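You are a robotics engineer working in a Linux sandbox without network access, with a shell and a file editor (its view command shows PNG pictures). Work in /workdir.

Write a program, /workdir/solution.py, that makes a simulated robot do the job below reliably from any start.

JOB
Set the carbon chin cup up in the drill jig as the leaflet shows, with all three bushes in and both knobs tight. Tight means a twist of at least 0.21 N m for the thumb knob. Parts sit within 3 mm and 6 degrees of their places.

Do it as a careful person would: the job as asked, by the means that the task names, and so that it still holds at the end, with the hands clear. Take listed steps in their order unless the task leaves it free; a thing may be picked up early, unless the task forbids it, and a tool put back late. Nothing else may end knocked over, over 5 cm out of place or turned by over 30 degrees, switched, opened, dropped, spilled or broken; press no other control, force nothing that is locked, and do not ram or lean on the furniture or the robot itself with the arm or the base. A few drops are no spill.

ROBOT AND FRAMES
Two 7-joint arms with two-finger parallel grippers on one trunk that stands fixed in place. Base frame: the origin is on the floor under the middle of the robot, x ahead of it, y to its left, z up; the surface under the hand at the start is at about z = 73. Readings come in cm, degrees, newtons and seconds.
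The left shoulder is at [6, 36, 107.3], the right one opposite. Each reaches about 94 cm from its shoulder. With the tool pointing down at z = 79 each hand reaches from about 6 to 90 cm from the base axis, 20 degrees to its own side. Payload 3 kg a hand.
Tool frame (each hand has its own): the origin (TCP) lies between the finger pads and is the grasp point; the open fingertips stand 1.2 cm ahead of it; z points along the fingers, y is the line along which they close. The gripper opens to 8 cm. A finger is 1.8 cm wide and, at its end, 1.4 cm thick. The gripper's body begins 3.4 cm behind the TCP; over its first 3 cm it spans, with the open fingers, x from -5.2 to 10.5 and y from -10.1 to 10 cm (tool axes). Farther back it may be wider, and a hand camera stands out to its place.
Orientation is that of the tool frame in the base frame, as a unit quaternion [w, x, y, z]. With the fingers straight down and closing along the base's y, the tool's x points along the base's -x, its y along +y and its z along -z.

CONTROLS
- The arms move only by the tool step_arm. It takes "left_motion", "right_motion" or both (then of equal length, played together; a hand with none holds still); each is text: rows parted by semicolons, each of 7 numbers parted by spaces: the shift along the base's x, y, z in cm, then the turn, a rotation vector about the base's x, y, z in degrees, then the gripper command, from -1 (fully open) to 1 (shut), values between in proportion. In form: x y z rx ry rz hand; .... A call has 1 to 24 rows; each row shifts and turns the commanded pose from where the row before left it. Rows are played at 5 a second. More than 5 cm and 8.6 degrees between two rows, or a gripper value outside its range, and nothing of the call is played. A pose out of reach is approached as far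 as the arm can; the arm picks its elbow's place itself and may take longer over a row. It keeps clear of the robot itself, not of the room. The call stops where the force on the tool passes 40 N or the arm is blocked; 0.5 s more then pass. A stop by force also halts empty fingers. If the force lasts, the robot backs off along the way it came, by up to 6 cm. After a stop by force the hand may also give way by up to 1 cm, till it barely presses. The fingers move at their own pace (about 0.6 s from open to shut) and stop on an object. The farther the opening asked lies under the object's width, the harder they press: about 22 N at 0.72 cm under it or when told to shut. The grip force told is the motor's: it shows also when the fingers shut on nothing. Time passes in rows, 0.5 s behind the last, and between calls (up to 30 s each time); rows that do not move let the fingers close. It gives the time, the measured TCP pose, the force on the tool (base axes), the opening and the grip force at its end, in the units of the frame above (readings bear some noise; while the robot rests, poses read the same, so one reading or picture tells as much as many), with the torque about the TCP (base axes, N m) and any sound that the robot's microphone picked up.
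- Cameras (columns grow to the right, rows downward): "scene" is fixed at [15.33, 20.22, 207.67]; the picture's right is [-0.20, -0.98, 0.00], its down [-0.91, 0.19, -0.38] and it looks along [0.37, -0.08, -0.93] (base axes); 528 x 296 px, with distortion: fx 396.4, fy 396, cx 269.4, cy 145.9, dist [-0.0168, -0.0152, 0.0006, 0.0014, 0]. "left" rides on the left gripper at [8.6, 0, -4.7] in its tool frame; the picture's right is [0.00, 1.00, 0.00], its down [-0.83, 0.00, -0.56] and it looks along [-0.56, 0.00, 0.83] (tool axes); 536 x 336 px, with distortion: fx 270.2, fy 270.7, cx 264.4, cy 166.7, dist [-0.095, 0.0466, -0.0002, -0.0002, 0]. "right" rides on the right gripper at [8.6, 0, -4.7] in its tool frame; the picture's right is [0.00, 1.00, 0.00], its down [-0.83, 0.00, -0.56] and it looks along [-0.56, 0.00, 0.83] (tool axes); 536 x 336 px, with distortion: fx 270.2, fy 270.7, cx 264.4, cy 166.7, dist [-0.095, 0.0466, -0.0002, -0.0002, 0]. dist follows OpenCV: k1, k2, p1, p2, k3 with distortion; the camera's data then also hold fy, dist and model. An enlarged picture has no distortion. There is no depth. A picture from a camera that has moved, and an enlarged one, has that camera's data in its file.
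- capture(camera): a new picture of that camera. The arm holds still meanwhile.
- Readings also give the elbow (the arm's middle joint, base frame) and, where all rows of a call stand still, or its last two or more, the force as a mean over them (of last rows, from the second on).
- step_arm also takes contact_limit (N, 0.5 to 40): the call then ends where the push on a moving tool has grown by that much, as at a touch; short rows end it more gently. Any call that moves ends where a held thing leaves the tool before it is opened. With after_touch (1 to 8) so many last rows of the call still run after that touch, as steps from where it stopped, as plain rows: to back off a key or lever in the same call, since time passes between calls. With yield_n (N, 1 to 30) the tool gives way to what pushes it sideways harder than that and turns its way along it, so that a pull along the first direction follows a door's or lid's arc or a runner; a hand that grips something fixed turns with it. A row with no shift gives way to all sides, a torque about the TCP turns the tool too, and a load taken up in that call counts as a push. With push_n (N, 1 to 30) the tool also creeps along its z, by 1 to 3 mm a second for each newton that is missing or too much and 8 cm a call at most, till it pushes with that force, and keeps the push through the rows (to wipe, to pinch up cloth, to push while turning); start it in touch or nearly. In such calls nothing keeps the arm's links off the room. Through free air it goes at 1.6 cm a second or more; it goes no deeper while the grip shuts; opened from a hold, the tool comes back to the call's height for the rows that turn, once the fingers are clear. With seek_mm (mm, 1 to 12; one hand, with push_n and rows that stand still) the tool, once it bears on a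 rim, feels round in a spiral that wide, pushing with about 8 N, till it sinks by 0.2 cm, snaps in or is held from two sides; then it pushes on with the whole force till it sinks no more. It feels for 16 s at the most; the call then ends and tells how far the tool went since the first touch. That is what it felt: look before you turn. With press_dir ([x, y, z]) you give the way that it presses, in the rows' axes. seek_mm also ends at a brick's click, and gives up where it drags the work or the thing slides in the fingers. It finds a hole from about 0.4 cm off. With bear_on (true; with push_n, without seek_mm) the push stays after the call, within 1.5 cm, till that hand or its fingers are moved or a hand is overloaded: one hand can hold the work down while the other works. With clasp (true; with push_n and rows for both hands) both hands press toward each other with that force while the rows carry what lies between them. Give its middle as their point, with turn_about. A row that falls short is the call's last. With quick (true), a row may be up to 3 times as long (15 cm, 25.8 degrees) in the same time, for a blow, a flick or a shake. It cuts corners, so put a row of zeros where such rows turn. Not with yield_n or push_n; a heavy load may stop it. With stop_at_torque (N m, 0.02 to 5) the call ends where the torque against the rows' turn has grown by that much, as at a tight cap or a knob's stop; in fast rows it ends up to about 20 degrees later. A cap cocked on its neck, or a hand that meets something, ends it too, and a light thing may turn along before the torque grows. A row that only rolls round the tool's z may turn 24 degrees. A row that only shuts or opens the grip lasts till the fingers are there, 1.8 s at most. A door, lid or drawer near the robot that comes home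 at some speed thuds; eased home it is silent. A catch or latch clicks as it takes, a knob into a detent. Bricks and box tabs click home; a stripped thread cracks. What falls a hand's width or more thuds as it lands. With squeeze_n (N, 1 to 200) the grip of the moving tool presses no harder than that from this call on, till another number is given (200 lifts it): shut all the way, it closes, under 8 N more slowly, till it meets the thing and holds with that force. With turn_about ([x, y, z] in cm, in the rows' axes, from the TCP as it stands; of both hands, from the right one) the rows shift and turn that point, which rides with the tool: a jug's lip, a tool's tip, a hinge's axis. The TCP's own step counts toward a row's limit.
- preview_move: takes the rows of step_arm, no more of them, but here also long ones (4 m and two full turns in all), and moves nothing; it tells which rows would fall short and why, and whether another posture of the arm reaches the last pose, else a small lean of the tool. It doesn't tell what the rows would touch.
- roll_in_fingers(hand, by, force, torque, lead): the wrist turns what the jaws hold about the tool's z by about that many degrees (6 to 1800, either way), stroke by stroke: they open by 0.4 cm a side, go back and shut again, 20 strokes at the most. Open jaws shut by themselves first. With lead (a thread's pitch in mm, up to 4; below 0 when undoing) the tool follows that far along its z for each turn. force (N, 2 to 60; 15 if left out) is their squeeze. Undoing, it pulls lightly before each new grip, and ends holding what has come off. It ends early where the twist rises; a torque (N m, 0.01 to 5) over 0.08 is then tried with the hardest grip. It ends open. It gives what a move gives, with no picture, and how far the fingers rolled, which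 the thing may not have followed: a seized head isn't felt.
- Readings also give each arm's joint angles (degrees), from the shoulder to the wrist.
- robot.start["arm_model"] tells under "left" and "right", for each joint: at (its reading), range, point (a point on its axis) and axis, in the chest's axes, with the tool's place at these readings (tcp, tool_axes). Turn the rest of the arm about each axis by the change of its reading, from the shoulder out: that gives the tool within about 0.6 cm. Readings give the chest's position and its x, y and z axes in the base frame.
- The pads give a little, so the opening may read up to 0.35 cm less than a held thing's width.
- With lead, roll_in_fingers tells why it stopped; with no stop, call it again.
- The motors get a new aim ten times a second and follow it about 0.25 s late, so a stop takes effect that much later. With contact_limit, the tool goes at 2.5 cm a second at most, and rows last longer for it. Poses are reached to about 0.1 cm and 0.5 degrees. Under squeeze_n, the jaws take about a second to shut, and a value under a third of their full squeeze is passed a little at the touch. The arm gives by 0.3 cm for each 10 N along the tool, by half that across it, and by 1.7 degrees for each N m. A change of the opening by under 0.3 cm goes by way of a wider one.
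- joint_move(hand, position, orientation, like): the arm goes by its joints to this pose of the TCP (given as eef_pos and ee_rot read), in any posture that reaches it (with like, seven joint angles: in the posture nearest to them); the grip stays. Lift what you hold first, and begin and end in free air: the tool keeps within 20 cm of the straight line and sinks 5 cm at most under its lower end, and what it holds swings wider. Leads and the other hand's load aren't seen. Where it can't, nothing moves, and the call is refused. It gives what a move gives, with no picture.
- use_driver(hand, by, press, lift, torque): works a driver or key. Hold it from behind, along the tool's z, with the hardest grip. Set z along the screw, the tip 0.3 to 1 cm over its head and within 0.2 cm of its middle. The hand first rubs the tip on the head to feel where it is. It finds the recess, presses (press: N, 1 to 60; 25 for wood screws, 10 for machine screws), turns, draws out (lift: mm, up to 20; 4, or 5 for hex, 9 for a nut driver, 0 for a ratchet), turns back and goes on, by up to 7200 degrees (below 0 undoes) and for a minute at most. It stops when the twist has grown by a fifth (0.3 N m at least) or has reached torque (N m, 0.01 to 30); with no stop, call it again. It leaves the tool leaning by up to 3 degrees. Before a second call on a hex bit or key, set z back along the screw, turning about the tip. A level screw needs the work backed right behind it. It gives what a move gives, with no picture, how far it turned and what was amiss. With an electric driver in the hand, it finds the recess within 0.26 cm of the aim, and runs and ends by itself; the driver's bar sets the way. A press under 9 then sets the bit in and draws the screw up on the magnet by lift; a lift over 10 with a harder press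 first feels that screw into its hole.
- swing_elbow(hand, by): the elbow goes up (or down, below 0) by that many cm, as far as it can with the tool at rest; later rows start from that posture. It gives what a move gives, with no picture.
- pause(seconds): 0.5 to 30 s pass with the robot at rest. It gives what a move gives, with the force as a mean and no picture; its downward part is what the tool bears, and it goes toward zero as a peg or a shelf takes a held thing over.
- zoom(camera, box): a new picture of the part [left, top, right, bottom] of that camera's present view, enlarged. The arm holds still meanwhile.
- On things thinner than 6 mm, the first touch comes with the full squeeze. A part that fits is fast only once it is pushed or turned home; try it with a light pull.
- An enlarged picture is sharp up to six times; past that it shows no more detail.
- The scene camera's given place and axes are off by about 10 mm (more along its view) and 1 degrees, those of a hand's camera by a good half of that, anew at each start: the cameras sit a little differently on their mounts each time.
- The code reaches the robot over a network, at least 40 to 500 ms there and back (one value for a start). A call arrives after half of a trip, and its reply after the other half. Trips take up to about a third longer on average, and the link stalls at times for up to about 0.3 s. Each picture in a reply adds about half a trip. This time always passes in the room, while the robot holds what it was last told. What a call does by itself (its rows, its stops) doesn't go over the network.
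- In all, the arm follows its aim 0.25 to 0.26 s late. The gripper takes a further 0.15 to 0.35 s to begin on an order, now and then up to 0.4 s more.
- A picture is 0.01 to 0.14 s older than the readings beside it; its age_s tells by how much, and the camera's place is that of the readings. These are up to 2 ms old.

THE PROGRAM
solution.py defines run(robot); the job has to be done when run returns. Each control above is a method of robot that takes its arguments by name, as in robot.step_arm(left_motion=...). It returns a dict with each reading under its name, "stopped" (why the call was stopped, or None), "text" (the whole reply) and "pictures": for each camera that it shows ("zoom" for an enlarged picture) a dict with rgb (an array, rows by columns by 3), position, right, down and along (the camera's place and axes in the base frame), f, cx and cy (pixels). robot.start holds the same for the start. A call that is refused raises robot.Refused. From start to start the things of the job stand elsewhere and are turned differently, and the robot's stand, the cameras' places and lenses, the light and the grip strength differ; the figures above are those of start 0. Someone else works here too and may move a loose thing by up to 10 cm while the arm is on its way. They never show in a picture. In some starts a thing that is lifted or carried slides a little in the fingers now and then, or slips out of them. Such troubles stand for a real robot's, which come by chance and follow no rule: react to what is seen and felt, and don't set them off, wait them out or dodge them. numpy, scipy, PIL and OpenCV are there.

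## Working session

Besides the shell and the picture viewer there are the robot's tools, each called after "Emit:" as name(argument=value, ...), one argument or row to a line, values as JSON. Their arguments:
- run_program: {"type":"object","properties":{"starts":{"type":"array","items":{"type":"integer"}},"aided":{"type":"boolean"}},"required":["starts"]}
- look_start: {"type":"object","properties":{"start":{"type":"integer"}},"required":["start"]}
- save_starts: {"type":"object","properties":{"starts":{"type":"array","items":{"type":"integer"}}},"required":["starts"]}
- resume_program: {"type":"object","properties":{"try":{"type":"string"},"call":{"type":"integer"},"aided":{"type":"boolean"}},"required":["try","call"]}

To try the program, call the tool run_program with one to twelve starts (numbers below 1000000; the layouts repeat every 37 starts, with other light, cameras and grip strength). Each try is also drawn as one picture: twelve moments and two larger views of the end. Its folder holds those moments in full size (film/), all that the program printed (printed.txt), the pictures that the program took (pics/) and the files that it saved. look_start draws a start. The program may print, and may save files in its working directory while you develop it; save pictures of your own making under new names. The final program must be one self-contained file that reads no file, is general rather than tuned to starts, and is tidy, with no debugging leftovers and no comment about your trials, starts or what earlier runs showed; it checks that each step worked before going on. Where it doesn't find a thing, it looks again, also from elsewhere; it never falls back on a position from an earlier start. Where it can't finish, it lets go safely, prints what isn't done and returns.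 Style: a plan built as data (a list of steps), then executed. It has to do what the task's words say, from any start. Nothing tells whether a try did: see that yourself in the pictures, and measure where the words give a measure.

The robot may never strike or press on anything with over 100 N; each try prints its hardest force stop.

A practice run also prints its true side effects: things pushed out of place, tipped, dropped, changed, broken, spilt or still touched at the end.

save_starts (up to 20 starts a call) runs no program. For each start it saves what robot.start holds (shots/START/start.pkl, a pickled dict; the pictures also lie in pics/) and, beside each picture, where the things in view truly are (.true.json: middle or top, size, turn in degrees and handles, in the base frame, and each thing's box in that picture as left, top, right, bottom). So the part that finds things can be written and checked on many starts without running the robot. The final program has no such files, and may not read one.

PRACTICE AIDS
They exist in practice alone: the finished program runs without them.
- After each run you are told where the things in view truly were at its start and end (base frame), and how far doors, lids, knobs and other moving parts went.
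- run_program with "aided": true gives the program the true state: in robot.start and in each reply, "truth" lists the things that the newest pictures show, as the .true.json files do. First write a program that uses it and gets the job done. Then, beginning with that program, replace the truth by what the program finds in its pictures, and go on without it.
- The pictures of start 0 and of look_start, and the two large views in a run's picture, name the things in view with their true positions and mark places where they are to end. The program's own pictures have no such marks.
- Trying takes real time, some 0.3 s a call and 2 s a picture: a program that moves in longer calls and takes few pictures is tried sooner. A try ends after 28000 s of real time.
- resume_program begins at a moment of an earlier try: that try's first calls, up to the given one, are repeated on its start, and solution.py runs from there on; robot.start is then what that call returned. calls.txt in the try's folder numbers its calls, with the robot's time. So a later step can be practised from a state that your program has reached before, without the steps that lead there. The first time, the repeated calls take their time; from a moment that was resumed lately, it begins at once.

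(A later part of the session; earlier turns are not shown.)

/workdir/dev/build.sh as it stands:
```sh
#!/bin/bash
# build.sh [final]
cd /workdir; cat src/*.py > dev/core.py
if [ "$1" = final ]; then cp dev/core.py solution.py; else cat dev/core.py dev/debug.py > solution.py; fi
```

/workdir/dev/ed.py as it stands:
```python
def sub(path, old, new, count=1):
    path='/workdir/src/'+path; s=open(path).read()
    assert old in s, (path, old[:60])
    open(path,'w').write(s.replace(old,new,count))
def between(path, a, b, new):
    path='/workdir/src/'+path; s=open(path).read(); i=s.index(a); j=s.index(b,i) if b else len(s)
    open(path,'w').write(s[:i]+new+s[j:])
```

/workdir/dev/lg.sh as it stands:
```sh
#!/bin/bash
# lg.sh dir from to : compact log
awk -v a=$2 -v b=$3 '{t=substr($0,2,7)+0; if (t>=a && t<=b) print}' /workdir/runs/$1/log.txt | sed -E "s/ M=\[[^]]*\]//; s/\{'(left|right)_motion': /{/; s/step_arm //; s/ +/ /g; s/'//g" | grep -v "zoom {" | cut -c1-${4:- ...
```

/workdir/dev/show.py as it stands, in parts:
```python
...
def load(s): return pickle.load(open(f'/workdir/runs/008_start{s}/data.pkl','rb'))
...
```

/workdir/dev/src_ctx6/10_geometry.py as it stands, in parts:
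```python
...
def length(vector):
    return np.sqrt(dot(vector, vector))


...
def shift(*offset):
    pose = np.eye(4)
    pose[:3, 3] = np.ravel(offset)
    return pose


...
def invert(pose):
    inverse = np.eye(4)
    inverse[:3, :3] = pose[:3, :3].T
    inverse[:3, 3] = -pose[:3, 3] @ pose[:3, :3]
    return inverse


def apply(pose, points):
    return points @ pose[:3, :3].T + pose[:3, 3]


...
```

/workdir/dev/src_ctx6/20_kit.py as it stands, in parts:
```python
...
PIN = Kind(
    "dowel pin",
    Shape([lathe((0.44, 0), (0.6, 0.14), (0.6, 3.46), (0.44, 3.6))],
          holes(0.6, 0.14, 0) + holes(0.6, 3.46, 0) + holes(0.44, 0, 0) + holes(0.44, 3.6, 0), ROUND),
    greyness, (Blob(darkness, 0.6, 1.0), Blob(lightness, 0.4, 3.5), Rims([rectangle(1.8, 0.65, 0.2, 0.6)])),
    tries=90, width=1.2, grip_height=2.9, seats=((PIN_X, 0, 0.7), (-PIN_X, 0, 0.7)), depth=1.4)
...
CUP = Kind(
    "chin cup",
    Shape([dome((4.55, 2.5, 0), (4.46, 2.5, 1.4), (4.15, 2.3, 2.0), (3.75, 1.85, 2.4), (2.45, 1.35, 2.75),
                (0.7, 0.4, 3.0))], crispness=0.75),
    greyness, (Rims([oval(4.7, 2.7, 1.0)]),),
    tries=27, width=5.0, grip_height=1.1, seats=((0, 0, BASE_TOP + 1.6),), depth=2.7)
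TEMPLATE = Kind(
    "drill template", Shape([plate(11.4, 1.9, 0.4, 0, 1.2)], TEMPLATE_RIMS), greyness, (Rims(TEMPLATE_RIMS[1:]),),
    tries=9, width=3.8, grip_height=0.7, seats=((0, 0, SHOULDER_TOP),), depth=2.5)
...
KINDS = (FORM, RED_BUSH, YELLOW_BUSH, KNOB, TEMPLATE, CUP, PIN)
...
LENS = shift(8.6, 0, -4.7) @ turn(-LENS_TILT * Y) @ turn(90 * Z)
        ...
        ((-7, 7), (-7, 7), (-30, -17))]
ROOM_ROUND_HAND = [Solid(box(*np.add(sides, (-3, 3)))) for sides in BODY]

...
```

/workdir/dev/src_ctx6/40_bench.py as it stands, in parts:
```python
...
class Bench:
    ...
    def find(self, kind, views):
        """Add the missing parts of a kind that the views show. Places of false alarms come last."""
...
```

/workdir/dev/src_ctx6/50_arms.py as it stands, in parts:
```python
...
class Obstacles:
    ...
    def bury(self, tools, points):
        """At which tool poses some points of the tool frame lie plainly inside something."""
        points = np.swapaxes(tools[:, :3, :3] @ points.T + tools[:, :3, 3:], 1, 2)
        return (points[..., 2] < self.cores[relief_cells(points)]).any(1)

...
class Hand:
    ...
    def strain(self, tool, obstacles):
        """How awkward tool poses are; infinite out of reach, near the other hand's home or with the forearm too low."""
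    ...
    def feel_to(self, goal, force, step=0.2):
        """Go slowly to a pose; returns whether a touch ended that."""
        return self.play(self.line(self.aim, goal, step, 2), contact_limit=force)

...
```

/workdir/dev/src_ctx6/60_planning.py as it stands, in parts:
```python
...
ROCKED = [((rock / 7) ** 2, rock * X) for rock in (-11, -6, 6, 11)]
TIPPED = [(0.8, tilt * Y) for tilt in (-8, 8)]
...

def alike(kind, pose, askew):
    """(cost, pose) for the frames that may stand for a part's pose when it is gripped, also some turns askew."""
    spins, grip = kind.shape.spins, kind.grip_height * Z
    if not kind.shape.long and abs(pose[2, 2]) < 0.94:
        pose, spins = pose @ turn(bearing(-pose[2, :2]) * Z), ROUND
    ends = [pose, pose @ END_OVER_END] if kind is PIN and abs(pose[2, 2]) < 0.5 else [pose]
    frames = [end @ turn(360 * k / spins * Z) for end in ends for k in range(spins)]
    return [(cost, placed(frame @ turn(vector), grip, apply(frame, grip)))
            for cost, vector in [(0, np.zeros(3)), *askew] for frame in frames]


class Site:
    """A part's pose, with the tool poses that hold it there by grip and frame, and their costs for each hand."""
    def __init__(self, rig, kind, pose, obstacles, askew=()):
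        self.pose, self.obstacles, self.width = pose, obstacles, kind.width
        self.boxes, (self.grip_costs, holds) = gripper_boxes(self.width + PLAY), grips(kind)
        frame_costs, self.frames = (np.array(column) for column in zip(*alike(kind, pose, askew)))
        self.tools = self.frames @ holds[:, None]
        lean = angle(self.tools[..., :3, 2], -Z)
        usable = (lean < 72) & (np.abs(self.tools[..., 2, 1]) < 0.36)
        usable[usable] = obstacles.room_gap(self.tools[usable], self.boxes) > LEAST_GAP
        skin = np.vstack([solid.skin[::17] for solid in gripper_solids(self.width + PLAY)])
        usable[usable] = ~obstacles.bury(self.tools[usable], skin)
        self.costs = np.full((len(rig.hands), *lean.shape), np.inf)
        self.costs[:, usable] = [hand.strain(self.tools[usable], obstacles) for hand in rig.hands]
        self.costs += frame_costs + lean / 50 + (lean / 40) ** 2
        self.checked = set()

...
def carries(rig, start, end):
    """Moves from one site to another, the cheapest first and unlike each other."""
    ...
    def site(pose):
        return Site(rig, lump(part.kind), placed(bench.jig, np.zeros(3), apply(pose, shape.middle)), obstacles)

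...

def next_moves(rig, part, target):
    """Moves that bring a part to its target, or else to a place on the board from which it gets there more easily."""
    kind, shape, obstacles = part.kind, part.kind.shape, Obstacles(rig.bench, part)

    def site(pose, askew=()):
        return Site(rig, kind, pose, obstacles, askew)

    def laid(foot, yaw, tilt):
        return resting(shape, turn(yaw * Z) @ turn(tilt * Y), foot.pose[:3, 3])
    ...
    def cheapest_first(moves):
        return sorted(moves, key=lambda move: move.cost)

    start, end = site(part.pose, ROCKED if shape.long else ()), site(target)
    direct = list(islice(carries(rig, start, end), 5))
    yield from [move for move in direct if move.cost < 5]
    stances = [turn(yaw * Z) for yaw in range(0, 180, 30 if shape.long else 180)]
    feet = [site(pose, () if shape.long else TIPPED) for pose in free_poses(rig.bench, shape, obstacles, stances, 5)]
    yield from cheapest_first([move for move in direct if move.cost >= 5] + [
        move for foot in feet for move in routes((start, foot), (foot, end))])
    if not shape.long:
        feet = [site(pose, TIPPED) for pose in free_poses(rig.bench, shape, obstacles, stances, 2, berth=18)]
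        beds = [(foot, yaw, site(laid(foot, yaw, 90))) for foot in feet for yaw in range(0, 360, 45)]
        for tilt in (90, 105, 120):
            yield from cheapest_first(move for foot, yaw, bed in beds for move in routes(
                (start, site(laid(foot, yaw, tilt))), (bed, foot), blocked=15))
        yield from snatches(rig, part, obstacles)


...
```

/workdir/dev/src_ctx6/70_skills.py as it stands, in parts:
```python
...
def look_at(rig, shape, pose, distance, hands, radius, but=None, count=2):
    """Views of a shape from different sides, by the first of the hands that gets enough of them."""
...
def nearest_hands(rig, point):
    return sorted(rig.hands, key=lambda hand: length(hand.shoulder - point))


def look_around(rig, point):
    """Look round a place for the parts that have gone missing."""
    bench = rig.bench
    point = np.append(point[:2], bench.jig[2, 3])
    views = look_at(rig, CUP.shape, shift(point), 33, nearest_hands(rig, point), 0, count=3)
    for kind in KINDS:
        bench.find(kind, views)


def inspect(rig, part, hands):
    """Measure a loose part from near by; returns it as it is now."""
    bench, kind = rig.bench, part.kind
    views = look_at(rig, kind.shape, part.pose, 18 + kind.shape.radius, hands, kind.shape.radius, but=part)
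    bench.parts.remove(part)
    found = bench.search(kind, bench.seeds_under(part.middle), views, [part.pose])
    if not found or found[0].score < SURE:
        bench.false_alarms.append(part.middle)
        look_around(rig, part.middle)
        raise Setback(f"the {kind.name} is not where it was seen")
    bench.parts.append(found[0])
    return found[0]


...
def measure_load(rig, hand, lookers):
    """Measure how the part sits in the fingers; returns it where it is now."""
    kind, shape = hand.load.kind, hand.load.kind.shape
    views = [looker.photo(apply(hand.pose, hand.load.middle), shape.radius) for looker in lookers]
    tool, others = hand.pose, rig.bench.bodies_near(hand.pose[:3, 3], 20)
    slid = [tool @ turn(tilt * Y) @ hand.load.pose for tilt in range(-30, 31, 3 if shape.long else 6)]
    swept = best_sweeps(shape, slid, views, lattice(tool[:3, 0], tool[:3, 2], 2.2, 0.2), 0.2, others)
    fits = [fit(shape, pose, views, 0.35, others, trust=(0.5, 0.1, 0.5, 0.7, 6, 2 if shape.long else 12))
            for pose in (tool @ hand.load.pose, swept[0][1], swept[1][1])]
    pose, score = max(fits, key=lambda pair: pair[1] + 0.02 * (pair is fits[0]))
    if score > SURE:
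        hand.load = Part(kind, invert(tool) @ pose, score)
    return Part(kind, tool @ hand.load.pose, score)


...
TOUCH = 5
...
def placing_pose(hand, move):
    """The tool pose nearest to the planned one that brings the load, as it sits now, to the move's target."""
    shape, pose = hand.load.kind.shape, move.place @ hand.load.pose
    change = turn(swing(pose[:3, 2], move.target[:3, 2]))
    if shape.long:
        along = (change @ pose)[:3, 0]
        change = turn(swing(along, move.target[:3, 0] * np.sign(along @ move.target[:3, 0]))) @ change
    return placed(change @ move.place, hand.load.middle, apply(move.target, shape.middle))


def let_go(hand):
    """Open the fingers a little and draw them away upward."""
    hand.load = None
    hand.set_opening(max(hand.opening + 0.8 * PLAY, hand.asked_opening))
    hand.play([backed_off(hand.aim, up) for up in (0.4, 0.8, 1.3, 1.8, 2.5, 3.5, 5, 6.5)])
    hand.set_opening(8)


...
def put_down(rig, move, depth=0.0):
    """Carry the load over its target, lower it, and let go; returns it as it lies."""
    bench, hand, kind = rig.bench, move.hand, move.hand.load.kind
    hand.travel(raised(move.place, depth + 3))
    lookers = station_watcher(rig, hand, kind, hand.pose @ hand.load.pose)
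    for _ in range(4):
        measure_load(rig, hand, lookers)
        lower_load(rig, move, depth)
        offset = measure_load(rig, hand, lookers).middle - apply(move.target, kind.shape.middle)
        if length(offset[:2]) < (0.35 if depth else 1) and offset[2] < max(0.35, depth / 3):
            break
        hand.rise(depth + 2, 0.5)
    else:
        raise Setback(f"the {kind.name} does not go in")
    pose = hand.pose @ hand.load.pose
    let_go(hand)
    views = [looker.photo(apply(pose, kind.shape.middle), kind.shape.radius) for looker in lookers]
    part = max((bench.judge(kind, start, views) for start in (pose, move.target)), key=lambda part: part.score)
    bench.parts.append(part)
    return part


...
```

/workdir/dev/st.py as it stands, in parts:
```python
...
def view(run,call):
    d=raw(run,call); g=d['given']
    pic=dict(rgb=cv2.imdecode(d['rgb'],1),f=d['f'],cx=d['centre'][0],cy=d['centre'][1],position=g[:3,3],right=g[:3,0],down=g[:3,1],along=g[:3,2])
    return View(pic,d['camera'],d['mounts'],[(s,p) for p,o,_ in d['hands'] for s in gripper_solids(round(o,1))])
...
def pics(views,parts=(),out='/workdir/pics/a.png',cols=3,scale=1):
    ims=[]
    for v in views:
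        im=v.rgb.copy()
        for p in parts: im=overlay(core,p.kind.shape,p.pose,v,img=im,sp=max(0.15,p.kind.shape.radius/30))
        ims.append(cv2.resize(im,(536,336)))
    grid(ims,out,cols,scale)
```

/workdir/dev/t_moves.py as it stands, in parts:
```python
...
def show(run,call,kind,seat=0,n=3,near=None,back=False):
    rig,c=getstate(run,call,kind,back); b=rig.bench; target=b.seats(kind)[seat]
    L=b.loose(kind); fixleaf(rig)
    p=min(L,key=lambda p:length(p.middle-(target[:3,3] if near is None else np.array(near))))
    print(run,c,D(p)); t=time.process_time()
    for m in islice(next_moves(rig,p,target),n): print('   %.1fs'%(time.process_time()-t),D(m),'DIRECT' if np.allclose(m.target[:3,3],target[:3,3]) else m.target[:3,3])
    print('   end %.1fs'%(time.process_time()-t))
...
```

```bash
cd /workdir; dev/lg.sh 020_start1 360 432 230 | grep -v "pic " | head -70
```

```text
[ 360.9 # 183] . {9} T([ 53.64 -12.81 83.31] yaw=-120 lean=[ 0. -0.]) w=7.99 g=0 F=[-0.5 -0.6 -0.1] q=[ 32 42 16 95 -15 45 -65] 
[ 362.8 # 185] . {1} T([ 53.63 -12.81 83.32] yaw=-120 lean=[ 0. -0.]) w=2.39 g=0 F=[ 0. -0.5 -0.3] q=[ 32 42 16 95 -15 45 -65] 
[ 366.1 # 186] . {13, contact_limit: 5} T([ 53.63 -12.65 78.12] yaw=-120 lean=[ 0. -0.]) w=2.39 g=0 F=[-0.1 -0.4 -0.9] q=[ 33 47 14 94 -17 41 -64] 
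[ 367.8 # 187] . {5, contact_limit: 4} T([ 53.73 -12.6 77.06] yaw=-120 lean=[ 0. -0.]) w=2.39 g=0 F=[-0.6 -0.8 -0.4] q=[ 33 49 14 93 -17 40 -64] 
[ 369.1 # 188] . {1} T([ 53.74 -12.61 77.09] yaw=-120 lean=[ 0. -0.]) w=1.12 g=28 F=[-0.3 0.1 0.8] q=[ 33 49 14 93 -17 40 -64] 
[ 370.4 # 189] . {3} T([ 54.41 -12.62 80.15] yaw=-120 lean=[ 0. -0.]) w=1.12 g=28 F=[ 0.6 -0.2 -0.4] q=[ 32 46 15 93 -16 43 -65] 
[ 370.4 # 189] > put_down <move left cost=0.33 pick=T([ 53.77 -12.64 77.17] yaw=-120 lean=[ 0. -0.]) place=T([64.26 3.34 77.93] yaw=-90 lean=[ 0. -0.])> 1.40
[ 370.4 # 189] > travel left T([64.26 3.34 82.33] yaw=-90 lean=[ 0. -0.])
[ 373.6 # 190] . {12} T([64.2 3.43 82.22] yaw=-90 lean=[ 0. -0.]) w=1.12 g=28 F=[ 0.2 0.5 -0.5] q=[ 21 40 9 99 -9 41 -55] 
[ 373.6 # 190] > station_watcher left dowel pin P([64.2 3.43 79.1 ] yaw=-90.0 tilt=0)
[ 373.6 # 191] > travel right T([ 64.2 -18.76 95.66] yaw=90 lean=[32. -0.])
[ 379.4 # 192] . {22} T([ 64.13 -18.72 95.68] yaw=90 lean=[32. 0.]) w=7.95 g=0 F=[ 1.5 -0.2 0.4] q=[ -16 19 27 117 33 46 -103] 
[ 379.4 # 192] < station_watcher [left, right] cpu=0.5
[ 379.4 # 192] > measure_load left [left, right]
[ 379.4 # 194] < measure_load <dowel pin mid=[64.14 3.41 80.97] tilt=0 yaw=-90 sc=0.62 err=[-0.06 -0.09 0.07] ttilt=0 tyaw=-6.0> cpu=0.6
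[ 379.4 # 194] > lower_load <move left cost=0.33 pick=T([ 53.77 -12.64 77.17] yaw=-120 lean=[ 0. -0.]) place=T([64.26 3.34 77.93] yaw=-90 lean=[ 0. -0.])> 1.40
[ 382.6 # 195] . {7, contact_limit: 5} T([64.31 3.3 79.68] yaw=-90 lean=[ 0. -0.]) w=1.12 g=28 F=[-0.7 -0.9 -0.4] q=[ 21 43 9 98 -10 39 -55] 
[ 386.1 # 196] . {14, contact_limit: 5} T([64.29 3.36 77.77] yaw=-90 lean=[0. 0.]) w=1.12 g=28 F=[ 2.3 -1.3 1.6] q=[ 22 45 8 97 -10 38 -55] 
[ 386.1 # 196] > measure_load left [left, right]
[ 386.1 # 198] < measure_load <dowel pin mid=[64.26 5.34 75.6 ] tilt=7 yaw=-90 sc=0.74 err=[-0.04 1.94 -0.9 ] ttilt=0 tyaw=-6.0> cpu=0.6
[ 389.3 # 199] . {7} T([64.32 3.36 80.93] yaw=-90 lean=[0. 0.]) w=1.12 g=28 F=[-0.4 0.2 0. ] q=[ 21 42 9 98 -10 41 -55] 
[ 389.3 # 199] > measure_load left [left, right]
[ 389.3 # 201] < measure_load <dowel pin mid=[64.28 4.12 79.33] tilt=10 yaw=-90 sc=0.55 err=[-0.02 0.72 -0.27] ttilt=0 tyaw=-6.0> cpu=1.1
[ 389.3 # 201] > lower_load <move left cost=0.33 pick=T([ 53.77 -12.64 77.17] yaw=-120 lean=[ 0. -0.]) place=T([64.26 3.34 77.93] yaw=-90 lean=[ 0. -0.])> 1.40
[ 392.6 # 202] . {5, contact_limit: 5} T([64.31 2.3 79.93] yaw=-90 lean=[10. 0.]) w=1.12 g=28 F=[0. 0.3 0.1] q=[ 28 46 4 91 -15 50 -48] 
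[ 394.9 # 203] . {14, contact_limit: 5} T([64.29 2.37 79.2 ] yaw=-90 lean=[10. 0.]) w=1.12 g=27 F=[1.1 0.4 0.3] q=[ 28 46 4 91 -15 50 -48] STOP row 8 (left hand): touch
[ 399.9 # 204] . {2, push_n: 8, seek_mm: 3, press_dir: [0, 0, -1]} T([64.36 2.89 78.44] yaw=-90 lean=[11. 1.]) w=1.12 g=28 F=[0.3 0.6 0. ] q=[ 28 47 4 91 -16 49 -48] STOP row 2 (left hand): it sank and bears again, or is held from
[ 399.9 # 204] text: left joints allow a turn about the tools z of: [180.0, -200.0] | the left tool went since the first touch: [0.01, 0.56, -0.76] | stopped in row 2 (left hand): it sank and bears again, or is held from two sides
[ 399.9 # 204] > measure_load left [left, right]
[ 399.9 # 206] < measure_load <dowel pin mid=[64.28 3.95 77. ] tilt=0 yaw=-90 sc=0.82 err=[-0.02 0.75 -0.2 ] ttilt=10 tyaw=-6.0> cpu=0.5
[ 403.0 # 207] . {7} T([64.35 2.9 81.84] yaw=-90 lean=[11. 1.]) w=1.12 g=28 F=[-0.5 0.4 -0.5] q=[ 27 43 5 92 -15 52 -49] 
[ 403.0 # 207] > measure_load left [left, right]
[ 403.0 # 209] < measure_load <dowel pin mid=[64.29 3.11 80.63] tilt=10 yaw=-90 sc=0.63 err=[-0.01 -0.09 0.03] ttilt=10 tyaw=-6.0> cpu=0.9
[ 403.0 # 209] > lower_load <move left cost=0.33 pick=T([ 53.77 -12.64 77.17] yaw=-120 lean=[ 0. -0.]) place=T([64.26 3.34 77.93] yaw=-90 lean=[ 0. -0.])> 1.40
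[ 406.3 # 210] . {6, contact_limit: 5} T([64.27 3.31 79.69] yaw=-90 lean=[1. 0.]) w=1.12 g=27 F=[ 0.3 -0.1 0. ] q=[ 21 43 9 98 -11 41 -54] 
[ 410.1 # 211] . {14, contact_limit: 5} T([64.31 3.31 77.77] yaw=-90 lean=[1. 0.]) w=1.12 g=28 F=[0.8 0.4 0.3] q=[ 22 46 8 97 -11 39 -54] STOP row 14 (left hand): touch
[ 410.1 # 211] > measure_load left [left, right]
[ 410.1 # 213] < measure_load <dowel pin mid=[64.29 5.52 75.49] tilt=8 yaw=-90 sc=0.73 err=[-0.01 2.12 -1.01] ttilt=0 tyaw=-6.0> cpu=0.6
[ 413.3 # 214] . {7} T([64.28 3.3 81.21] yaw=-90 lean=[1. 0.]) w=1.12 g=28 F=[-0.5 1.4 0.2] q=[ 21 42 9 98 -10 42 -54] 
[ 413.3 # 214] > measure_load left [left, right]
[ 413.3 # 216] < measure_load <dowel pin mid=[64.23 3.76 79.72] tilt=2 yaw=-90 sc=0.67 err=[-0.07 0.36 -0.18] ttilt=0 tyaw=-6.0> cpu=0.9
[ 413.3 # 216] > lower_load <move left cost=0.33 pick=T([ 53.77 -12.64 77.17] yaw=-120 lean=[ 0. -0.]) place=T([64.26 3.34 77.93] yaw=-90 lean=[ 0. -0.])> 1.40
[ 416.2 # 217] . {4, contact_limit: 5} T([64.34 2.79 79.99] yaw=-90 lean=[3. 0.]) w=1.12 g=28 F=[-0.7 -0.7 -0.5] q=[ 23 44 8 96 -12 43 -52] 
[ 418.5 # 218] . {14, contact_limit: 5} T([64.38 2.76 79.19] yaw=-90 lean=[3. 0.]) w=1.12 g=28 F=[ 0.9 0.4 -0.3] q=[ 23 45 8 96 -12 42 -52] STOP row 8 (left hand): touch
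[ 428.2 # 219] . {2, push_n: 8, seek_mm: 3, press_dir: [0, 0, -1]} T([64.34 3.34 77.74] yaw=-90 lean=[3. 0.]) w=1.12 g=28 F=[-0.2 -0.2 0.3] q=[ 22 46 8 96 -12 41 -52] STOP row 2 (left hand): it sank and bears again, or is held fro
[ 428.2 # 219] text: left joints allow a turn about the tools z of: [180.0, -200.0] | the left tool went since the first touch: [-0.05, 0.6, -1.44] | stopped in row 2 (left hand): it sank and bears again, or is held from two sides
[ 428.2 # 219] > measure_load left [left, right]
[ 428.2 # 221] < measure_load <dowel pin mid=[64.29 3.83 76.31] tilt=2 yaw=-90 sc=0.73 err=[-0.01 0.43 -0.19] ttilt=1 tyaw=-7.0> cpu=0.5
[ 431.3 # 222] . {7} T([64.31 3.31 81.12] yaw=-90 lean=[3. 0.]) w=1.12 g=28 F=[ 0.4 -0.5 -0.3] q=[ 22 42 9 97 -12 44 -53] 
[ 431.3 # 222] ! put_down: the dowel pin does not go in
[ 431.3 # 222] ! seat: the dowel pin does not go in
[ 431.3 # 222] PRINT left dowel pin into the base: the dowel pin does not go in
[ 431.3 # 222] > recover
[ 431.3 # 222] > set_aside left
[ 431.3 # 222] > travel right T([ 54. -58. 100.] yaw=0 lean=[ 0. -0.])
```

```bash
cd /workdir; dev/py - <<'E'
import sys; sys.path.insert(0,'dev')
from st import *
run='020_start1'
vs=[view(run,c) for c in (193,194,197,198,200,201)]
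pics([vs[0],vs[2],vs[4],vs[1],vs[3],vs[5]],cols=3)
E
```

```text
(no output)
```

View /workdir/pics/a.png

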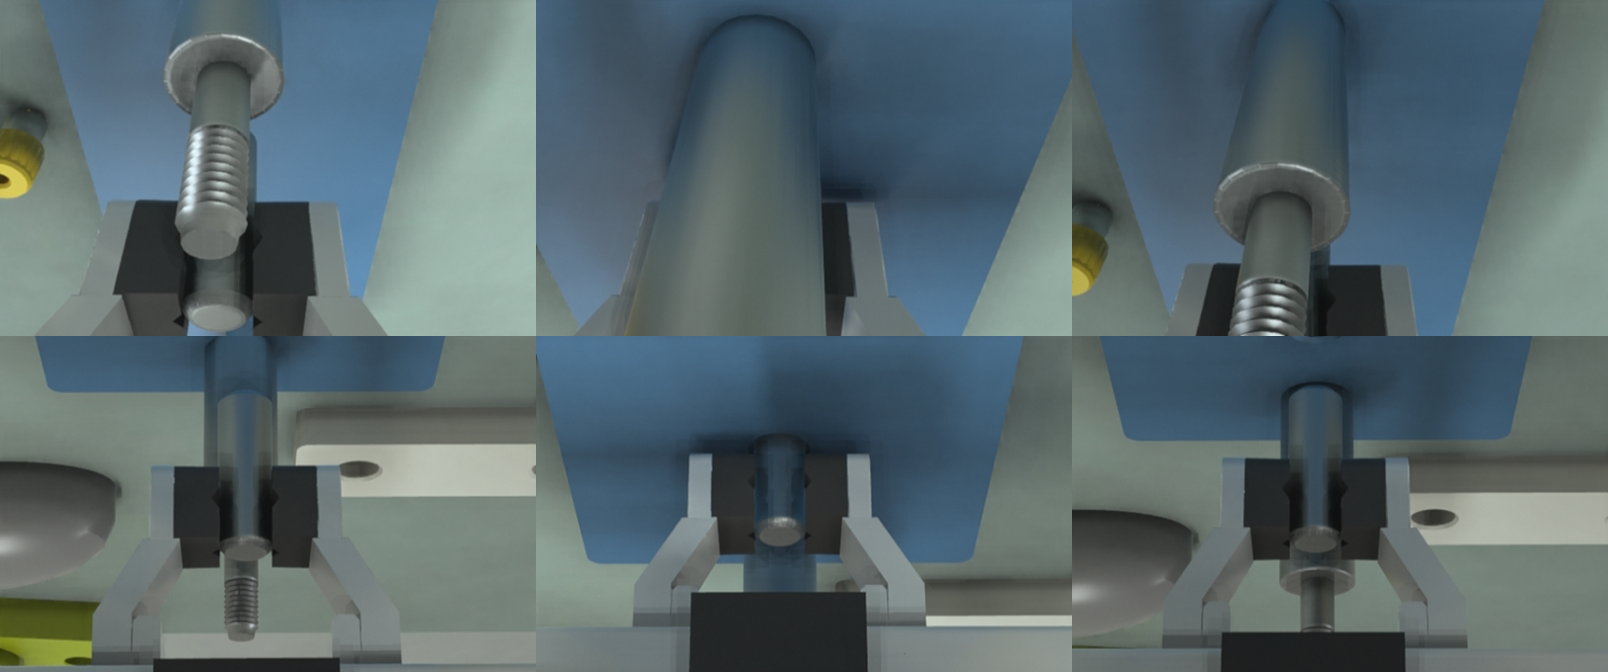

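```bash
cd /workdir; dev/py - <<'E'
import sys; sys.path.insert(0,'dev')
from ed import *
# sight line
sub('20_kit.py','''ROOM_ROUND_HAND =''','''SIGHT_LINES = np.vstack([np.linspace(LENS[:3, 3], (1.5, y, 0), 14) for y in (-0.7, 0, 0.7)])
ROOM_ROUND_HAND =''')
sub('60_planning.py','''        self.costs[:, usable] = [hand.strain(self.tools[usable], obstacles) for hand in rig.hands]
''','''        blind = obstacles.bury(self.tools[usable], SIGHT_LINES)
        self.costs[:, usable] = [hand.strain(self.tools[usable], obstacles) + blind for hand in rig.hands]
''')
# pinches
sub('60_planning.py','''def alike(kind''','''@cache
def top_edge(kind):
    """A stand-in for a long part that is gripped by its top edge alone."""
    return replace(kind, grip_height=kind.grip_height + 0.7)


def alike(kind''')
sub('60_planning.py','''def next_moves(rig''','''def pinches(rig, part, obstacles, poses):
    """Moves that take a long part by its top edge to some poses, with the fingertips down on what hems it in."""
    kind, deeper = top_edge(part.kind), shift(0.35 * Z)
    start = Site(rig, kind, part.pose, obstacles, ROCKED)
    for pose in poses:
        for move in islice(carries(rig, start, Site(rig, kind, pose, obstacles)), 2):
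            yield replace(move, pick=move.pick @ deeper, place=move.place @ deeper)


def next_moves(rig''')
sub('60_planning.py','''    if not shape.long:
        feet = [site(pose, TIPPED)''','''    if shape.long:
        yield from cheapest_first(pinches(rig, part, obstacles, [foot.pose for foot in feet]))
    else:
        feet = [site(pose, TIPPED)''')
# look around, near and far
between('70_skills.py','def look_around(','def inspect(','''def look_around(rig, point):
    """Look round a place for the parts that have gone missing, from near by and then from farther off."""
    bench = rig.bench
    point = np.append(point[:2], bench.jig[2, 3])
    for distance in (23, 33):
        if any(map(bench.missing, KINDS)):
            views = look_at(rig, CUP.shape, shift(point), distance, nearest_hands(rig, point), 0, count=3)
            for kind in KINDS:
                bench.find(kind, views)


''')
sub('70_skills.py','''    pose, score = max(fits, key=lambda pair: pair[1] + 0.02 * (pair is fits[0]))
''','''    pose, score = max(fits, key=lambda pair: pair[1] + 0.02 * (pair is fits[0])
                      - 0.08 * length(apply(invert(tool) @ pair[0], shape.middle) - hand.load.middle))
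''')
sub('70_skills.py','''    pose = hand.pose @ hand.load.pose
    let_go(hand)
''','''    if depth and length(offset[:2]) > 0.12:
        hand.feel_to(shift(-offset * (1, 1, 0)) @ hand.aim, TOUCH)
    pose = hand.pose @ hand.load.pose
    let_go(hand)
''')
E
cat dev/ed.py; dev/build.sh; dev/py - <<'E'
import sys; sys.path.insert(0,'dev')
from t_moves import *
show('020_start9',219,TEMPLATE,n=6)
show('020_start1',175,PIN,n=3,near=(53.7,-12.6,75))
E
```

```text
def sub(path, old, new, count=1):
    path='/workdir/src/'+path; s=open(path).read()
    assert old in s, (path, old[:60])
    open(path,'w').write(s.replace(old,new,count))
def between(path, a, b, new):
    path='/workdir/src/'+path; s=open(path).read(); i=s.index(a); j=s.index(b,i) if b else len(s)
    open(path,'w').write(s[:i]+new+s[j:])
020_start9 222 <drill template [ 42.45 -16.88  73.57] ax=[ 0.01 -0.    1.  ] yaw=90 sc=0.83>
   2.9s <move left 2.69 pick=T([ 42.41 -16.88  74.81] yaw=-90 lean=[ 0. -6.]) place=T([65.33 18.05 75.85] yaw=-60 lean=[ 0. -0.]) target ax=[0. 0. 1.]> [65.33 18.05 74.  ]
   2.9s <move left 2.69 pick=T([ 42.41 -16.88  74.81] yaw=-90 lean=[ 0. -6.]) place=T([71.32  9.04 75.85] yaw=-90 lean=[ 0. -0.]) target ax=[0. 0. 1.]> [71.32  9.04 74.  ]
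   2.9s <move left 3.03 pick=T([ 42.41 -16.88  74.81] yaw=-90 lean=[ 0. -6.]) place=T([61.33 24.05 75.85] yaw=-0 lean=[ 0. -0.]) target ax=[0. 0. 1.]> [61.33 24.05 74.  ]
   2.9s <move left 3.17 pick=T([ 42.41 -16.88  74.81] yaw=-90 lean=[ 0. -6.]) place=T([71.31  3.04 75.85] yaw=-90 lean=[ 0. -0.]) target ax=[0. 0. 1.]> [71.31  3.04 74.  ]
   2.9s <move right 3.89 pick=T([ 42.41 -16.88  74.81] yaw=90 lean=[ 0. -6.]) place=T([ 67.28 -26.95  75.85] yaw=90 lean=[ 0. -0.]) target ax=[0. 0. 1.]> [ 67.28 -26.95  74.  ]
   2.9s <move right 4.08 pick=T([ 42.41 -16.88  74.81] yaw=90 lean=[ 0. -6.]) place=T([ 63.29 -23.95  75.85] yaw=60 lean=[ 0. -0.]) target ax=[0. 0. 1.]> [ 63.29 -23.95  74.  ]
   end 2.9s
020_start1 178 <dowel pin [ 53.76 -12.63  75.81] ax=[-0.  0.  1.] yaw=0 sc=0.60>
   1.7s <move left 0.53 pick=T([ 53.76 -12.62  77.46] yaw=-120 lean=[-0. -0.]) place=T([64.26  3.34 78.18] yaw=-60 lean=[ 0. -0.]) target ax=[0. 0. 1.]> DIRECT
   1.7s <move left 0.54 pick=T([ 53.76 -12.62  77.46] yaw=-60 lean=[-0. -0.]) place=T([64.26  3.34 78.18] yaw=-120 lean=[ 0. -0.]) target ax=[0. 0. 1.]> DIRECT
   1.7s <move left 1.01 pick=T([ 53.8  -12.65  77.21] yaw=-30 lean=[5. 9.]) place=T([64.3   3.3  77.92] yaw=-45 lean=[7. 7.]) target ax=[0. 0. 1.]> DIRECT
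   end 1.7s
```

```bash
cd /workdir; dev/build.sh; echo 'PLAN[:] = [PLAN[0], PLAN[5]]' >> solution.py
```

```text
(no output)
```

Emit:
run_program(
  starts=[9,46],
  aided=true,
)

```text
start 9: the program ran to its end; ended at 295 s after 145 calls; force stops 0; side effects: none; picture: runs/021_start9/film.png
truly, at the start (base frame, cm): dowel pin middle [61.3, 33.9, 75.8], turned -166.0 degrees; dowel pin middle [72.3, 17.7, 75.8], turned -92.0 degrees; green form middle [50.3, 31.5, 76.1], turned 175.0 degrees; carbon chin cup middle [44.4, 22.5, 75.4], turned 2.0 degrees; drill template middle [42.5, -16.9, 73.6], turned 90.0 degrees; red drill bush middle [72.3, -13.3, 75.2], turned 5.0 degrees; yellow drill bush middle [52.5, -39.5, 75.2], turned 32.0 degrees; red drill bush middle [60.8, -37.9, 75.2], turned -52.0 degrees; thumb knob middle [43.7, -36.8, 74.2], turned 139.0 degrees; thumb knob middle [75.0, -23.2, 75.1], turned 26.0 degrees; drill jig base middle [59.3, -3.0, 78.7], turned -90.0 degrees; drill jig kit board middle [60.8, -3.0, 74.2], turned -90.0 degrees; drill jig leaflet middle [92.8, 1.1, 86.3], turned -99.0 degrees
truly, at the end (base frame, cm): dowel pin middle [61.3, 33.9, 75.8], turned -166.0 degrees; dowel pin middle [72.3, 17.7, 75.8], turned -92.0 degrees; green form middle [50.3, 31.5, 76.1], turned 175.0 degrees; carbon chin cup middle [44.3, 22.5, 75.4], turned 2.0 degrees; drill template middle [59.3, -3.0, 81.6], turned 90.0 degrees; red drill bush middle [72.3, -13.3, 75.2], turned 5.0 degrees; yellow drill bush middle [52.5, -39.5, 75.2], turned 32.0 degrees; red drill bush middle [60.8, -37.9, 75.2], turned -52.0 degrees; thumb knob middle [43.7, -36.8, 74.2], turned 139.0 degrees; thumb knob middle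 [75.0, -23.2, 75.1], turned 26.0 degrees
t=295 calls=145 cpu=113

start 46: the program ran to its end; ended at 592 s after 279 calls; force stops 1, the hardest at 40 N; side effects: none; picture: runs/021_start46/film.png
truly, at the start (base frame, cm): dowel pin middle [61.3, 33.9, 75.8], turned -166.0 degrees; dowel pin middle [72.3, 17.7, 75.8], turned -92.0 degrees; green form middle [50.3, 31.5, 76.1], turned 175.0 degrees; carbon chin cup middle [44.4, 22.5, 75.4], turned 2.0 degrees; drill template middle [42.5, -16.9, 73.6], turned 90.0 degrees; red drill bush middle [72.3, -13.3, 75.2], turned 5.0 degrees; yellow drill bush middle [52.5, -39.5, 75.2], turned 32.0 degrees; red drill bush middle [60.8, -37.9, 75.2], turned -52.0 degrees; thumb knob middle [43.7, -36.8, 74.2], turned 139.0 degrees; thumb knob middle [75.0, -23.2, 75.1], turned 26.0 degrees; drill jig base middle [59.3, -3.0, 78.7], turned -90.0 degrees; drill jig kit board middle [60.8, -3.0, 74.2], turned -90.0 degrees
truly, at the end (base frame, cm): dowel pin middle [61.8, 33.5, 75.8], turned -163.0 degrees; dowel pin middle [73.7, 18.0, 75.8], turned -89.0 degrees; green form middle [50.9, 30.5, 76.1], turned 178.0 degrees; carbon chin cup middle [44.6, 21.4, 75.3], turned -5.0 degrees; drill template middle [51.3, -18.3, 74.6], turned 71.0 degrees; red drill bush middle [75.5, -13.0, 75.2], turned 8.0 degrees; yellow drill bush middle [57.5, -40.3, 75.2], turned 35.0 degrees; red drill bush middle [65.6, -38.2, 75.2], turned -48.0 degrees; thumb knob middle [44.1, -36.9, 74.1], turned 139.0 degrees; thumb knob middle [78.7, -22.7, 75.1], turned 30.0 degrees
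template on the posts: the drill template left the fingers
template on the posts: the drill template left the fingers
template on the posts: the fingers missed the drill template
template on the posts: the drill template is not where it was seen
template on the posts: the drill template is not where it was seen
template on the posts: the drill template is not where it was seen
template on the posts: the drill template left the fingers
template on the posts: the drill template is not where it was seen
template on the posts: the drill template is not where it was seen
template on the posts: the drill template is not where it was seen
not done: template on the posts
t=592 calls=279 cpu=232
```

```bash
cd /workdir; dev/lg.sh 021_start46 165 300 200 | grep -v "pic \|found\|< search" | head -120
```

```text
[ 171.8 # 94] . {18} T([ 41.87 -16.81 80.82] yaw=-90 lean=[-0. -5.]) w=7.99 g=0 F=[ 0.1 0.4 -0.3] q=[ 55 36 2 109 -10 32 -26] 
[ 173.2 # 96] . {1} T([ 41.87 -16.82 80.83] yaw=-90 lean=[ 0. -6.]) w=4.98 g=0 F=[-1. -0.7 -1.4] q=[ 55 36 1 109 -10 32 -25] 
[ 176.5 # 97] . {13, contact_limit: 5} T([ 42.19 -16.77 75.91] yaw=-90 lean=[ 0. -6.]) w=4.98 g=0 F=[ 0. -0.2 0. ] q=[ 55 43 1 106 -11 28 -24] 
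[ 178.3 # 98] . {6, contact_limit: 4} T([ 42.27 -16.85 74.96] yaw=-89 lean=[-0. -6.]) w=4.98 g=0 F=[-0.7 0. 2.3] q=[ 57 44 -1 106 -10 27 -25] 
[ 179.3 # 99] . {1} T([ 42.3 -16.87 75.01] yaw=-90 lean=[-0. -5.]) w=3.78 g=28 F=[-0.4 -1.1 -1.1] q=[ 56 44 0 106 -9 28 -26] STOP row 1 (left hand): the force on the tool passed its limit at 40 N (the
[ 181.2 # 100] . {6} T([ 49.26 -16.86 78.06] yaw=-90 lean=[-0. -5.]) w=0.00 g=22 F=[-0.6 -0.6 0.2] q=[ 50 46 1 97 -8 35 -32] 
[ 181.2 # 100] ! pick_up: the drill template left the fingers
[ 181.2 # 100] ! seat: the drill template left the fingers
[ 181.2 # 100] PRINT template on the posts: the drill template left the fingers
[ 181.2 # 100] > recover
[ 181.2 # 100] > let_go left
[ 182.4 # 101] . {1} T([ 49.29 -16.86 78.14] yaw=-90 lean=[-0. -5.]) w=0.99 g=0 F=[-0.1 -0.5 0.7] q=[ 50 45 1 97 -8 35 -32] 
[ 184.7 # 102] . {8} T([ 48.57 -16.96 84.52] yaw=-90 lean=[-0. -5.]) w=0.99 g=0 F=[ 0. -0.6 -0.6] q=[ 50 38 2 100 -8 40 -32] 
[ 186.5 # 103] . {1} T([ 48.57 -16.97 84.52] yaw=-90 lean=[-0. -5.]) w=8.00 g=0 F=[-1. 0.9 0.5] q=[ 50 38 2 99 -8 40 -32] 
[ 186.5 # 103] > look_around [ 49.26 -16.86 78.06]
[ 186.5 # 103] > travel left T([ 54. 43. 100.] yaw=0 lean=[ 0. -0.])
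[ 192.2 # 104] . {24} T([53.85 43.32 99.89] yaw=0 lean=[-0. 0.]) w=8.00 g=0 F=[ 0.4 -0.1 -0.1] q=[ 18 -6 -27 136 -4 49 -6] 
[ 192.2 # 105] > travel right T([ 48.02 -21.48 89.67] yaw=75 lean=[ 2. -0.])
[ 197.1 # 106] . {19} T([ 48.09 -21.54 89.6 ] yaw=75 lean=[ 2. -0.]) w=8.00 g=0 F=[-0.9 0.1 -0.8] q=[ 22 0 -3 148 3 30 -59] 
[ 197.1 # 108] > travel right T([ 52.64 -20.24 89.67] yaw=135 lean=[1. 1.])
[ 200.8 # 109] . {13} T([ 52.58 -20.22 89.8 ] yaw=135 lean=[1. 1.]) w=8.00 g=0 F=[ 0.6 0.8 -0.1] q=[ 18 7 0 138 3 35 -119] 
[ 200.8 # 111] > travel right T([ 44.64 -18.1 89.67] yaw=15 lean=[ 0. -2.])
[ 206.2 # 112] . {21} T([ 44.65 -18.16 89.68] yaw=15 lean=[ 0. -2.]) w=8.00 g=0 F=[-0.1 -0.4 0.2] q=[ 24 -3 1 153 -1 28 10] 
[ 206.2 # 113] > seat drill template P([59.28 -3. 80.99] yaw=90.0 tilt=0)
[ 206.2 # 113] > loose_part drill template P([59.28 -3. 80.99] yaw=90.0 tilt=0)
[ 206.2 # 113] < loose_part <drill template mid=[ 42.39 -16.91 73.61] tilt=0 yaw=90 sc=0.80 err=[-0.01 -0.01 0.01] ttilt=0 tyaw=90.0> cpu=0.0
[ 206.2 # 113] > inspect <drill template mid=[ 42.39 -16.91 73.61] tilt=0 yaw=90 sc=0.80 err=[-0.01 -0.01 0.01] ttilt=0 tyaw=90.0> [left, right]
[ 206.2 # 113] > travel right T([ 54. -58. 100.] yaw=0 lean=[ 0. -0.])
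[ 221.4 # 114] . {18} T([ 53.96 -57.98 99.97] yaw=0 lean=[-0. -0.]) w=8.00 g=0 F=[ 0.5 -0.6 -0.6] q=[ 4 2 -28 128 1 50 -25] 
[ 221.4 # 115] > travel left T([42.39 -8.31 93.05] yaw=-90 lean=[-2. -0.])
[ 226.8 # 116] . {19} T([42.52 -8.33 93.07] yaw=-90 lean=[-2. -0.]) w=8.00 g=0 F=[-0.5 0.7 -1. ] q=[ 51 14 0 123 2 42 -41] 
[ 226.8 # 118] > travel left T([ 49.84 -12.61 93.05] yaw=-150 lean=[-1. 2.])
[ 230.7 # 119] . {13} T([ 49.86 -12.51 93.1 ] yaw=-150 lean=[-1. 1.]) w=8.00 g=0 F=[ 0.4 0.8 -0.4] q=[ 40 27 8 102 -3 51 -101] 
[ 230.7 # 120] < inspect <drill template mid=[ 42.38 -16.82 73.62] tilt=0 yaw=90 sc=0.92 err=[-0.02 0.08 0.02] ttilt=0 tyaw=90.0> cpu=2.5
[ 230.7 # 120] sits False <drill template mid=[ 42.38 -16.82 73.62] tilt=0 yaw=90 sc=0.92 err=[-0.02 0.08 0.02] ttilt=0 tyaw=90.0> miss=23.24 0.4
[ 230.7 # 121] > pick_up <drill template mid=[ 42.38 -16.82 73.62] tilt=0 yaw=90 sc=0.92 err=[-0.02 0.08 0.02] ttilt=0 tyaw=90.0> <move left cost=2.43 pick=T([ 42.34 -16.82 74.86] yaw=-90 lean=[ 0. -6
[ 230.7 # 121] > travel left T([ 41.75 -16.83 80.83] yaw=-90 lean=[ 0. -6.])
[ 238.6 # 122] . {18} T([ 41.84 -16.72 80.9 ] yaw=-90 lean=[ 0. -6.]) w=8.00 g=0 F=[ 0.4 -0.6 0.4] q=[ 59 36 -2 109 -6 32 -28] 
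[ 240.2 # 124] . {1} T([ 41.84 -16.71 80.88] yaw=-90 lean=[ 0. -6.]) w=4.99 g=0 F=[-0.3 0.3 0.4] q=[ 59 36 -2 109 -6 32 -28] 
[ 243.4 # 125] . {13, contact_limit: 5} T([ 42.14 -16.77 75.86] yaw=-90 lean=[ 0. -6.]) w=4.99 g=0 F=[-0.2 0.8 0.1] q=[ 60 43 -4 107 -5 28 -28] 
[ 245.2 # 126] . {6, contact_limit: 4} T([ 42.32 -16.79 74.97] yaw=-90 lean=[ 0. -6.]) w=4.99 g=0 F=[-0.2 0.6 1.1] q=[ 59 44 -4 106 -5 27 -28] 
[ 247.0 # 127] . {1} T([ 42.32 -16.79 74.98] yaw=-90 lean=[ 0. -6.]) w=3.79 g=27 F=[ 0.4 -0.6 2. ] q=[ 59 44 -4 106 -5 27 -28] 
[ 248.9 # 128] . {6} T([ 48.85 -16.8 77.89] yaw=-90 lean=[-0. -5.]) w=2.88 g=2 F=[-4.2 4.2 1.3] q=[ 53 45 -2 97 -5 34 -35] 
[ 248.9 # 128] > put_down <move left cost=2.43 pick=T([ 42.34 -16.82 74.86] yaw=-90 lean=[ 0. -6.]) place=T([69.28 2.99 75.84] yaw=-90 lean=[ 0. -0.])> 0
[ 248.9 # 128] > travel left T([69.28 2.99 78.84] yaw=-90 lean=[ 0. -0.])
[ 250.0 # 129] . {23} T([ 49.58 -16.76 78.47] yaw=-90 lean=[-0. -6.]) w=0.00 g=20 F=[0.4 0.2 2. ] q=[ 53 45 -2 97 -5 34 -34] STOP row 2 (left hand): the held thing left the tool
[ 250.0 # 129] ! travel: the drill template left the fingers
[ 250.0 # 129] ! put_down: the drill template left the fingers
[ 250.0 # 129] ! seat: the drill template left the fingers
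[ 250.0 # 129] PRINT template on the posts: the drill template left the fingers
[ 250.0 # 129] > recover
[ 250.0 # 129] > let_go left
[ 251.2 # 130] . {1} T([ 49.48 -16.65 78.29] yaw=-90 lean=[-0. -6.]) w=1.02 g=0 F=[ 0. 0.1 -0.1] q=[ 53 45 -2 97 -5 34 -34] 
[ 253.5 # 131] . {8} T([ 48.88 -16.55 84.7 ] yaw=-90 lean=[-0. -6.]) w=1.02 g=0 F=[0.4 0.1 0.9] q=[ 53 37 -2 100 -5 39 -34] 
[ 255.2 # 132] . {1} T([ 48.89 -16.56 84.7 ] yaw=-90 lean=[-0. -6.]) w=7.98 g=0 F=[-0.1 0.1 -0.3] q=[ 53 37 -2 100 -5 39 -34] 
[ 255.2 # 132] > look_around [ 49.58 -16.76 78.47]
[ 255.2 # 132] > travel left T([ 54. 43. 100.] yaw=0 lean=[ 0. -0.])
[ 260.8 # 133] . {24} T([53.75 43.23 99.87] yaw=-0 lean=[ 0. -0.]) w=7.98 g=0 F=[-0.4 0. -0.1] q=[ 22 -7 -30 137 -4 49 -6] 
[ 260.8 # 134] > travel right T([ 48.34 -21.38 89.67] yaw=75 lean=[ 2. -0.])
[ 266.0 # 135] . {19} T([ 48.43 -21.5 89.65] yaw=75 lean=[ 2. -0.]) w=8.00 g=0 F=[0.6 0.2 0.1] q=[ 27 1 -8 148 3 30 -59] 
[ 266.0 # 137] > travel right T([ 52.96 -20.14 89.67] yaw=135 lean=[1. 1.])
[ 269.8 # 138] . {13} T([ 52.87 -20.13 89.47] yaw=135 lean=[1. 1.]) w=8.00 g=0 F=[ 0.1 0.1 -0.4] q=[ 23 8 -4 138 4 35 -120] 
[ 269.8 # 140] > travel right T([ 44.96 -18. 89.67] yaw=15 lean=[ 0. -2.])
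[ 275.2 # 141] . {21} T([ 44.87 -18.02 89.6 ] yaw=15 lean=[ 0. -2.]) w=8.00 g=0 F=[ 0.4 0.2 -0.4] q=[ 28 -2 -4 152 -1 28 11] 
[ 275.2 # 142] > seat drill template P([59.28 -3. 80.99] yaw=90.0 tilt=0)
[ 275.2 # 142] > loose_part drill template P([59.28 -3. 80.99] yaw=90.0 tilt=0)
[ 275.2 # 142] < loose_part <drill template mid=[ 50.23 -17.68 75.42] tilt=25 yaw=69 sc=0.48 err=[ 0.03 -0.08 0.82] ttilt=0 tyaw=69.0> cpu=0.0
[ 275.2 # 142] > inspect <drill template mid=[ 50.23 -17.68 75.42] tilt=25 yaw=69 sc=0.48 err=[ 0.03 -0.08 0.82] ttilt=0 tyaw=69.0> [left, right]
[ 275.2 # 142] > travel right T([ 54. -58. 100.] yaw=0 lean=[ 0. -0.])
[ 290.6 # 143] . {18} T([ 53.98 -58.01 100.13] yaw=0 lean=[-0. 0.]) w=8.00 g=0 F=[-0.3 -0.8 -0.2] q=[ 10 2 -35 128 1 51 -26] 
[ 290.6 # 144] > travel left T([48. -9.37 94.86] yaw=-75 lean=[-2. -0.])
[ 295.6 # 145] . {18} T([47.98 -9.49 94.96] yaw=-75 lean=[-2. -0.]) w=7.98 g=0 F=[-0.5 -0.5 0.2] q=[ 51 19 -4 112 3 47 -30] 
[ 295.6 # 147] > travel left T([ 56.32 -11.59 94.86] yaw=-135 lean=[-1. 1.])
[ 299.4 # 148] . {13} T([ 56.29 -11.57 94.73] yaw=-135 lean=[-1. 1.]) w=7.98 g=0 F=[ 0.3 0.9 -0.2] q=[ 40 32 4 91 -1 57 -92] 
[ 299.4 # 149] < inspect <drill template mid=[ 50.22 -17.57 75.44] tilt=25 yaw=69 sc=0.51 err=[0.02 0.03 0.84] ttilt=0 tyaw=69.0> cpu=2.6
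[ 299.4 # 149] sits False <drill template mid=[ 50.22 -17.57 75.44] tilt=25 yaw=69 sc=0.51 err=[0.02 0.03 0.84] ttilt=0 tyaw=69.0> miss=18.23 24.7
[ 299.4 # 150] > pick_up <drill template mid=[ 50.22 -17.57 75.44] tilt=25 yaw=69 sc=0.51 err=[0.02 0.03 0.84] ttilt=0 tyaw=69.0> <move left cost=5.01 pick=T([ 50. -17.49 76.31] yaw=-111 lean=[ -5. -1
[ 299.4 # 150] > travel left T([ 48.67 -16.97 82.14] yaw=-111 lean=[ -5. -13.])
```

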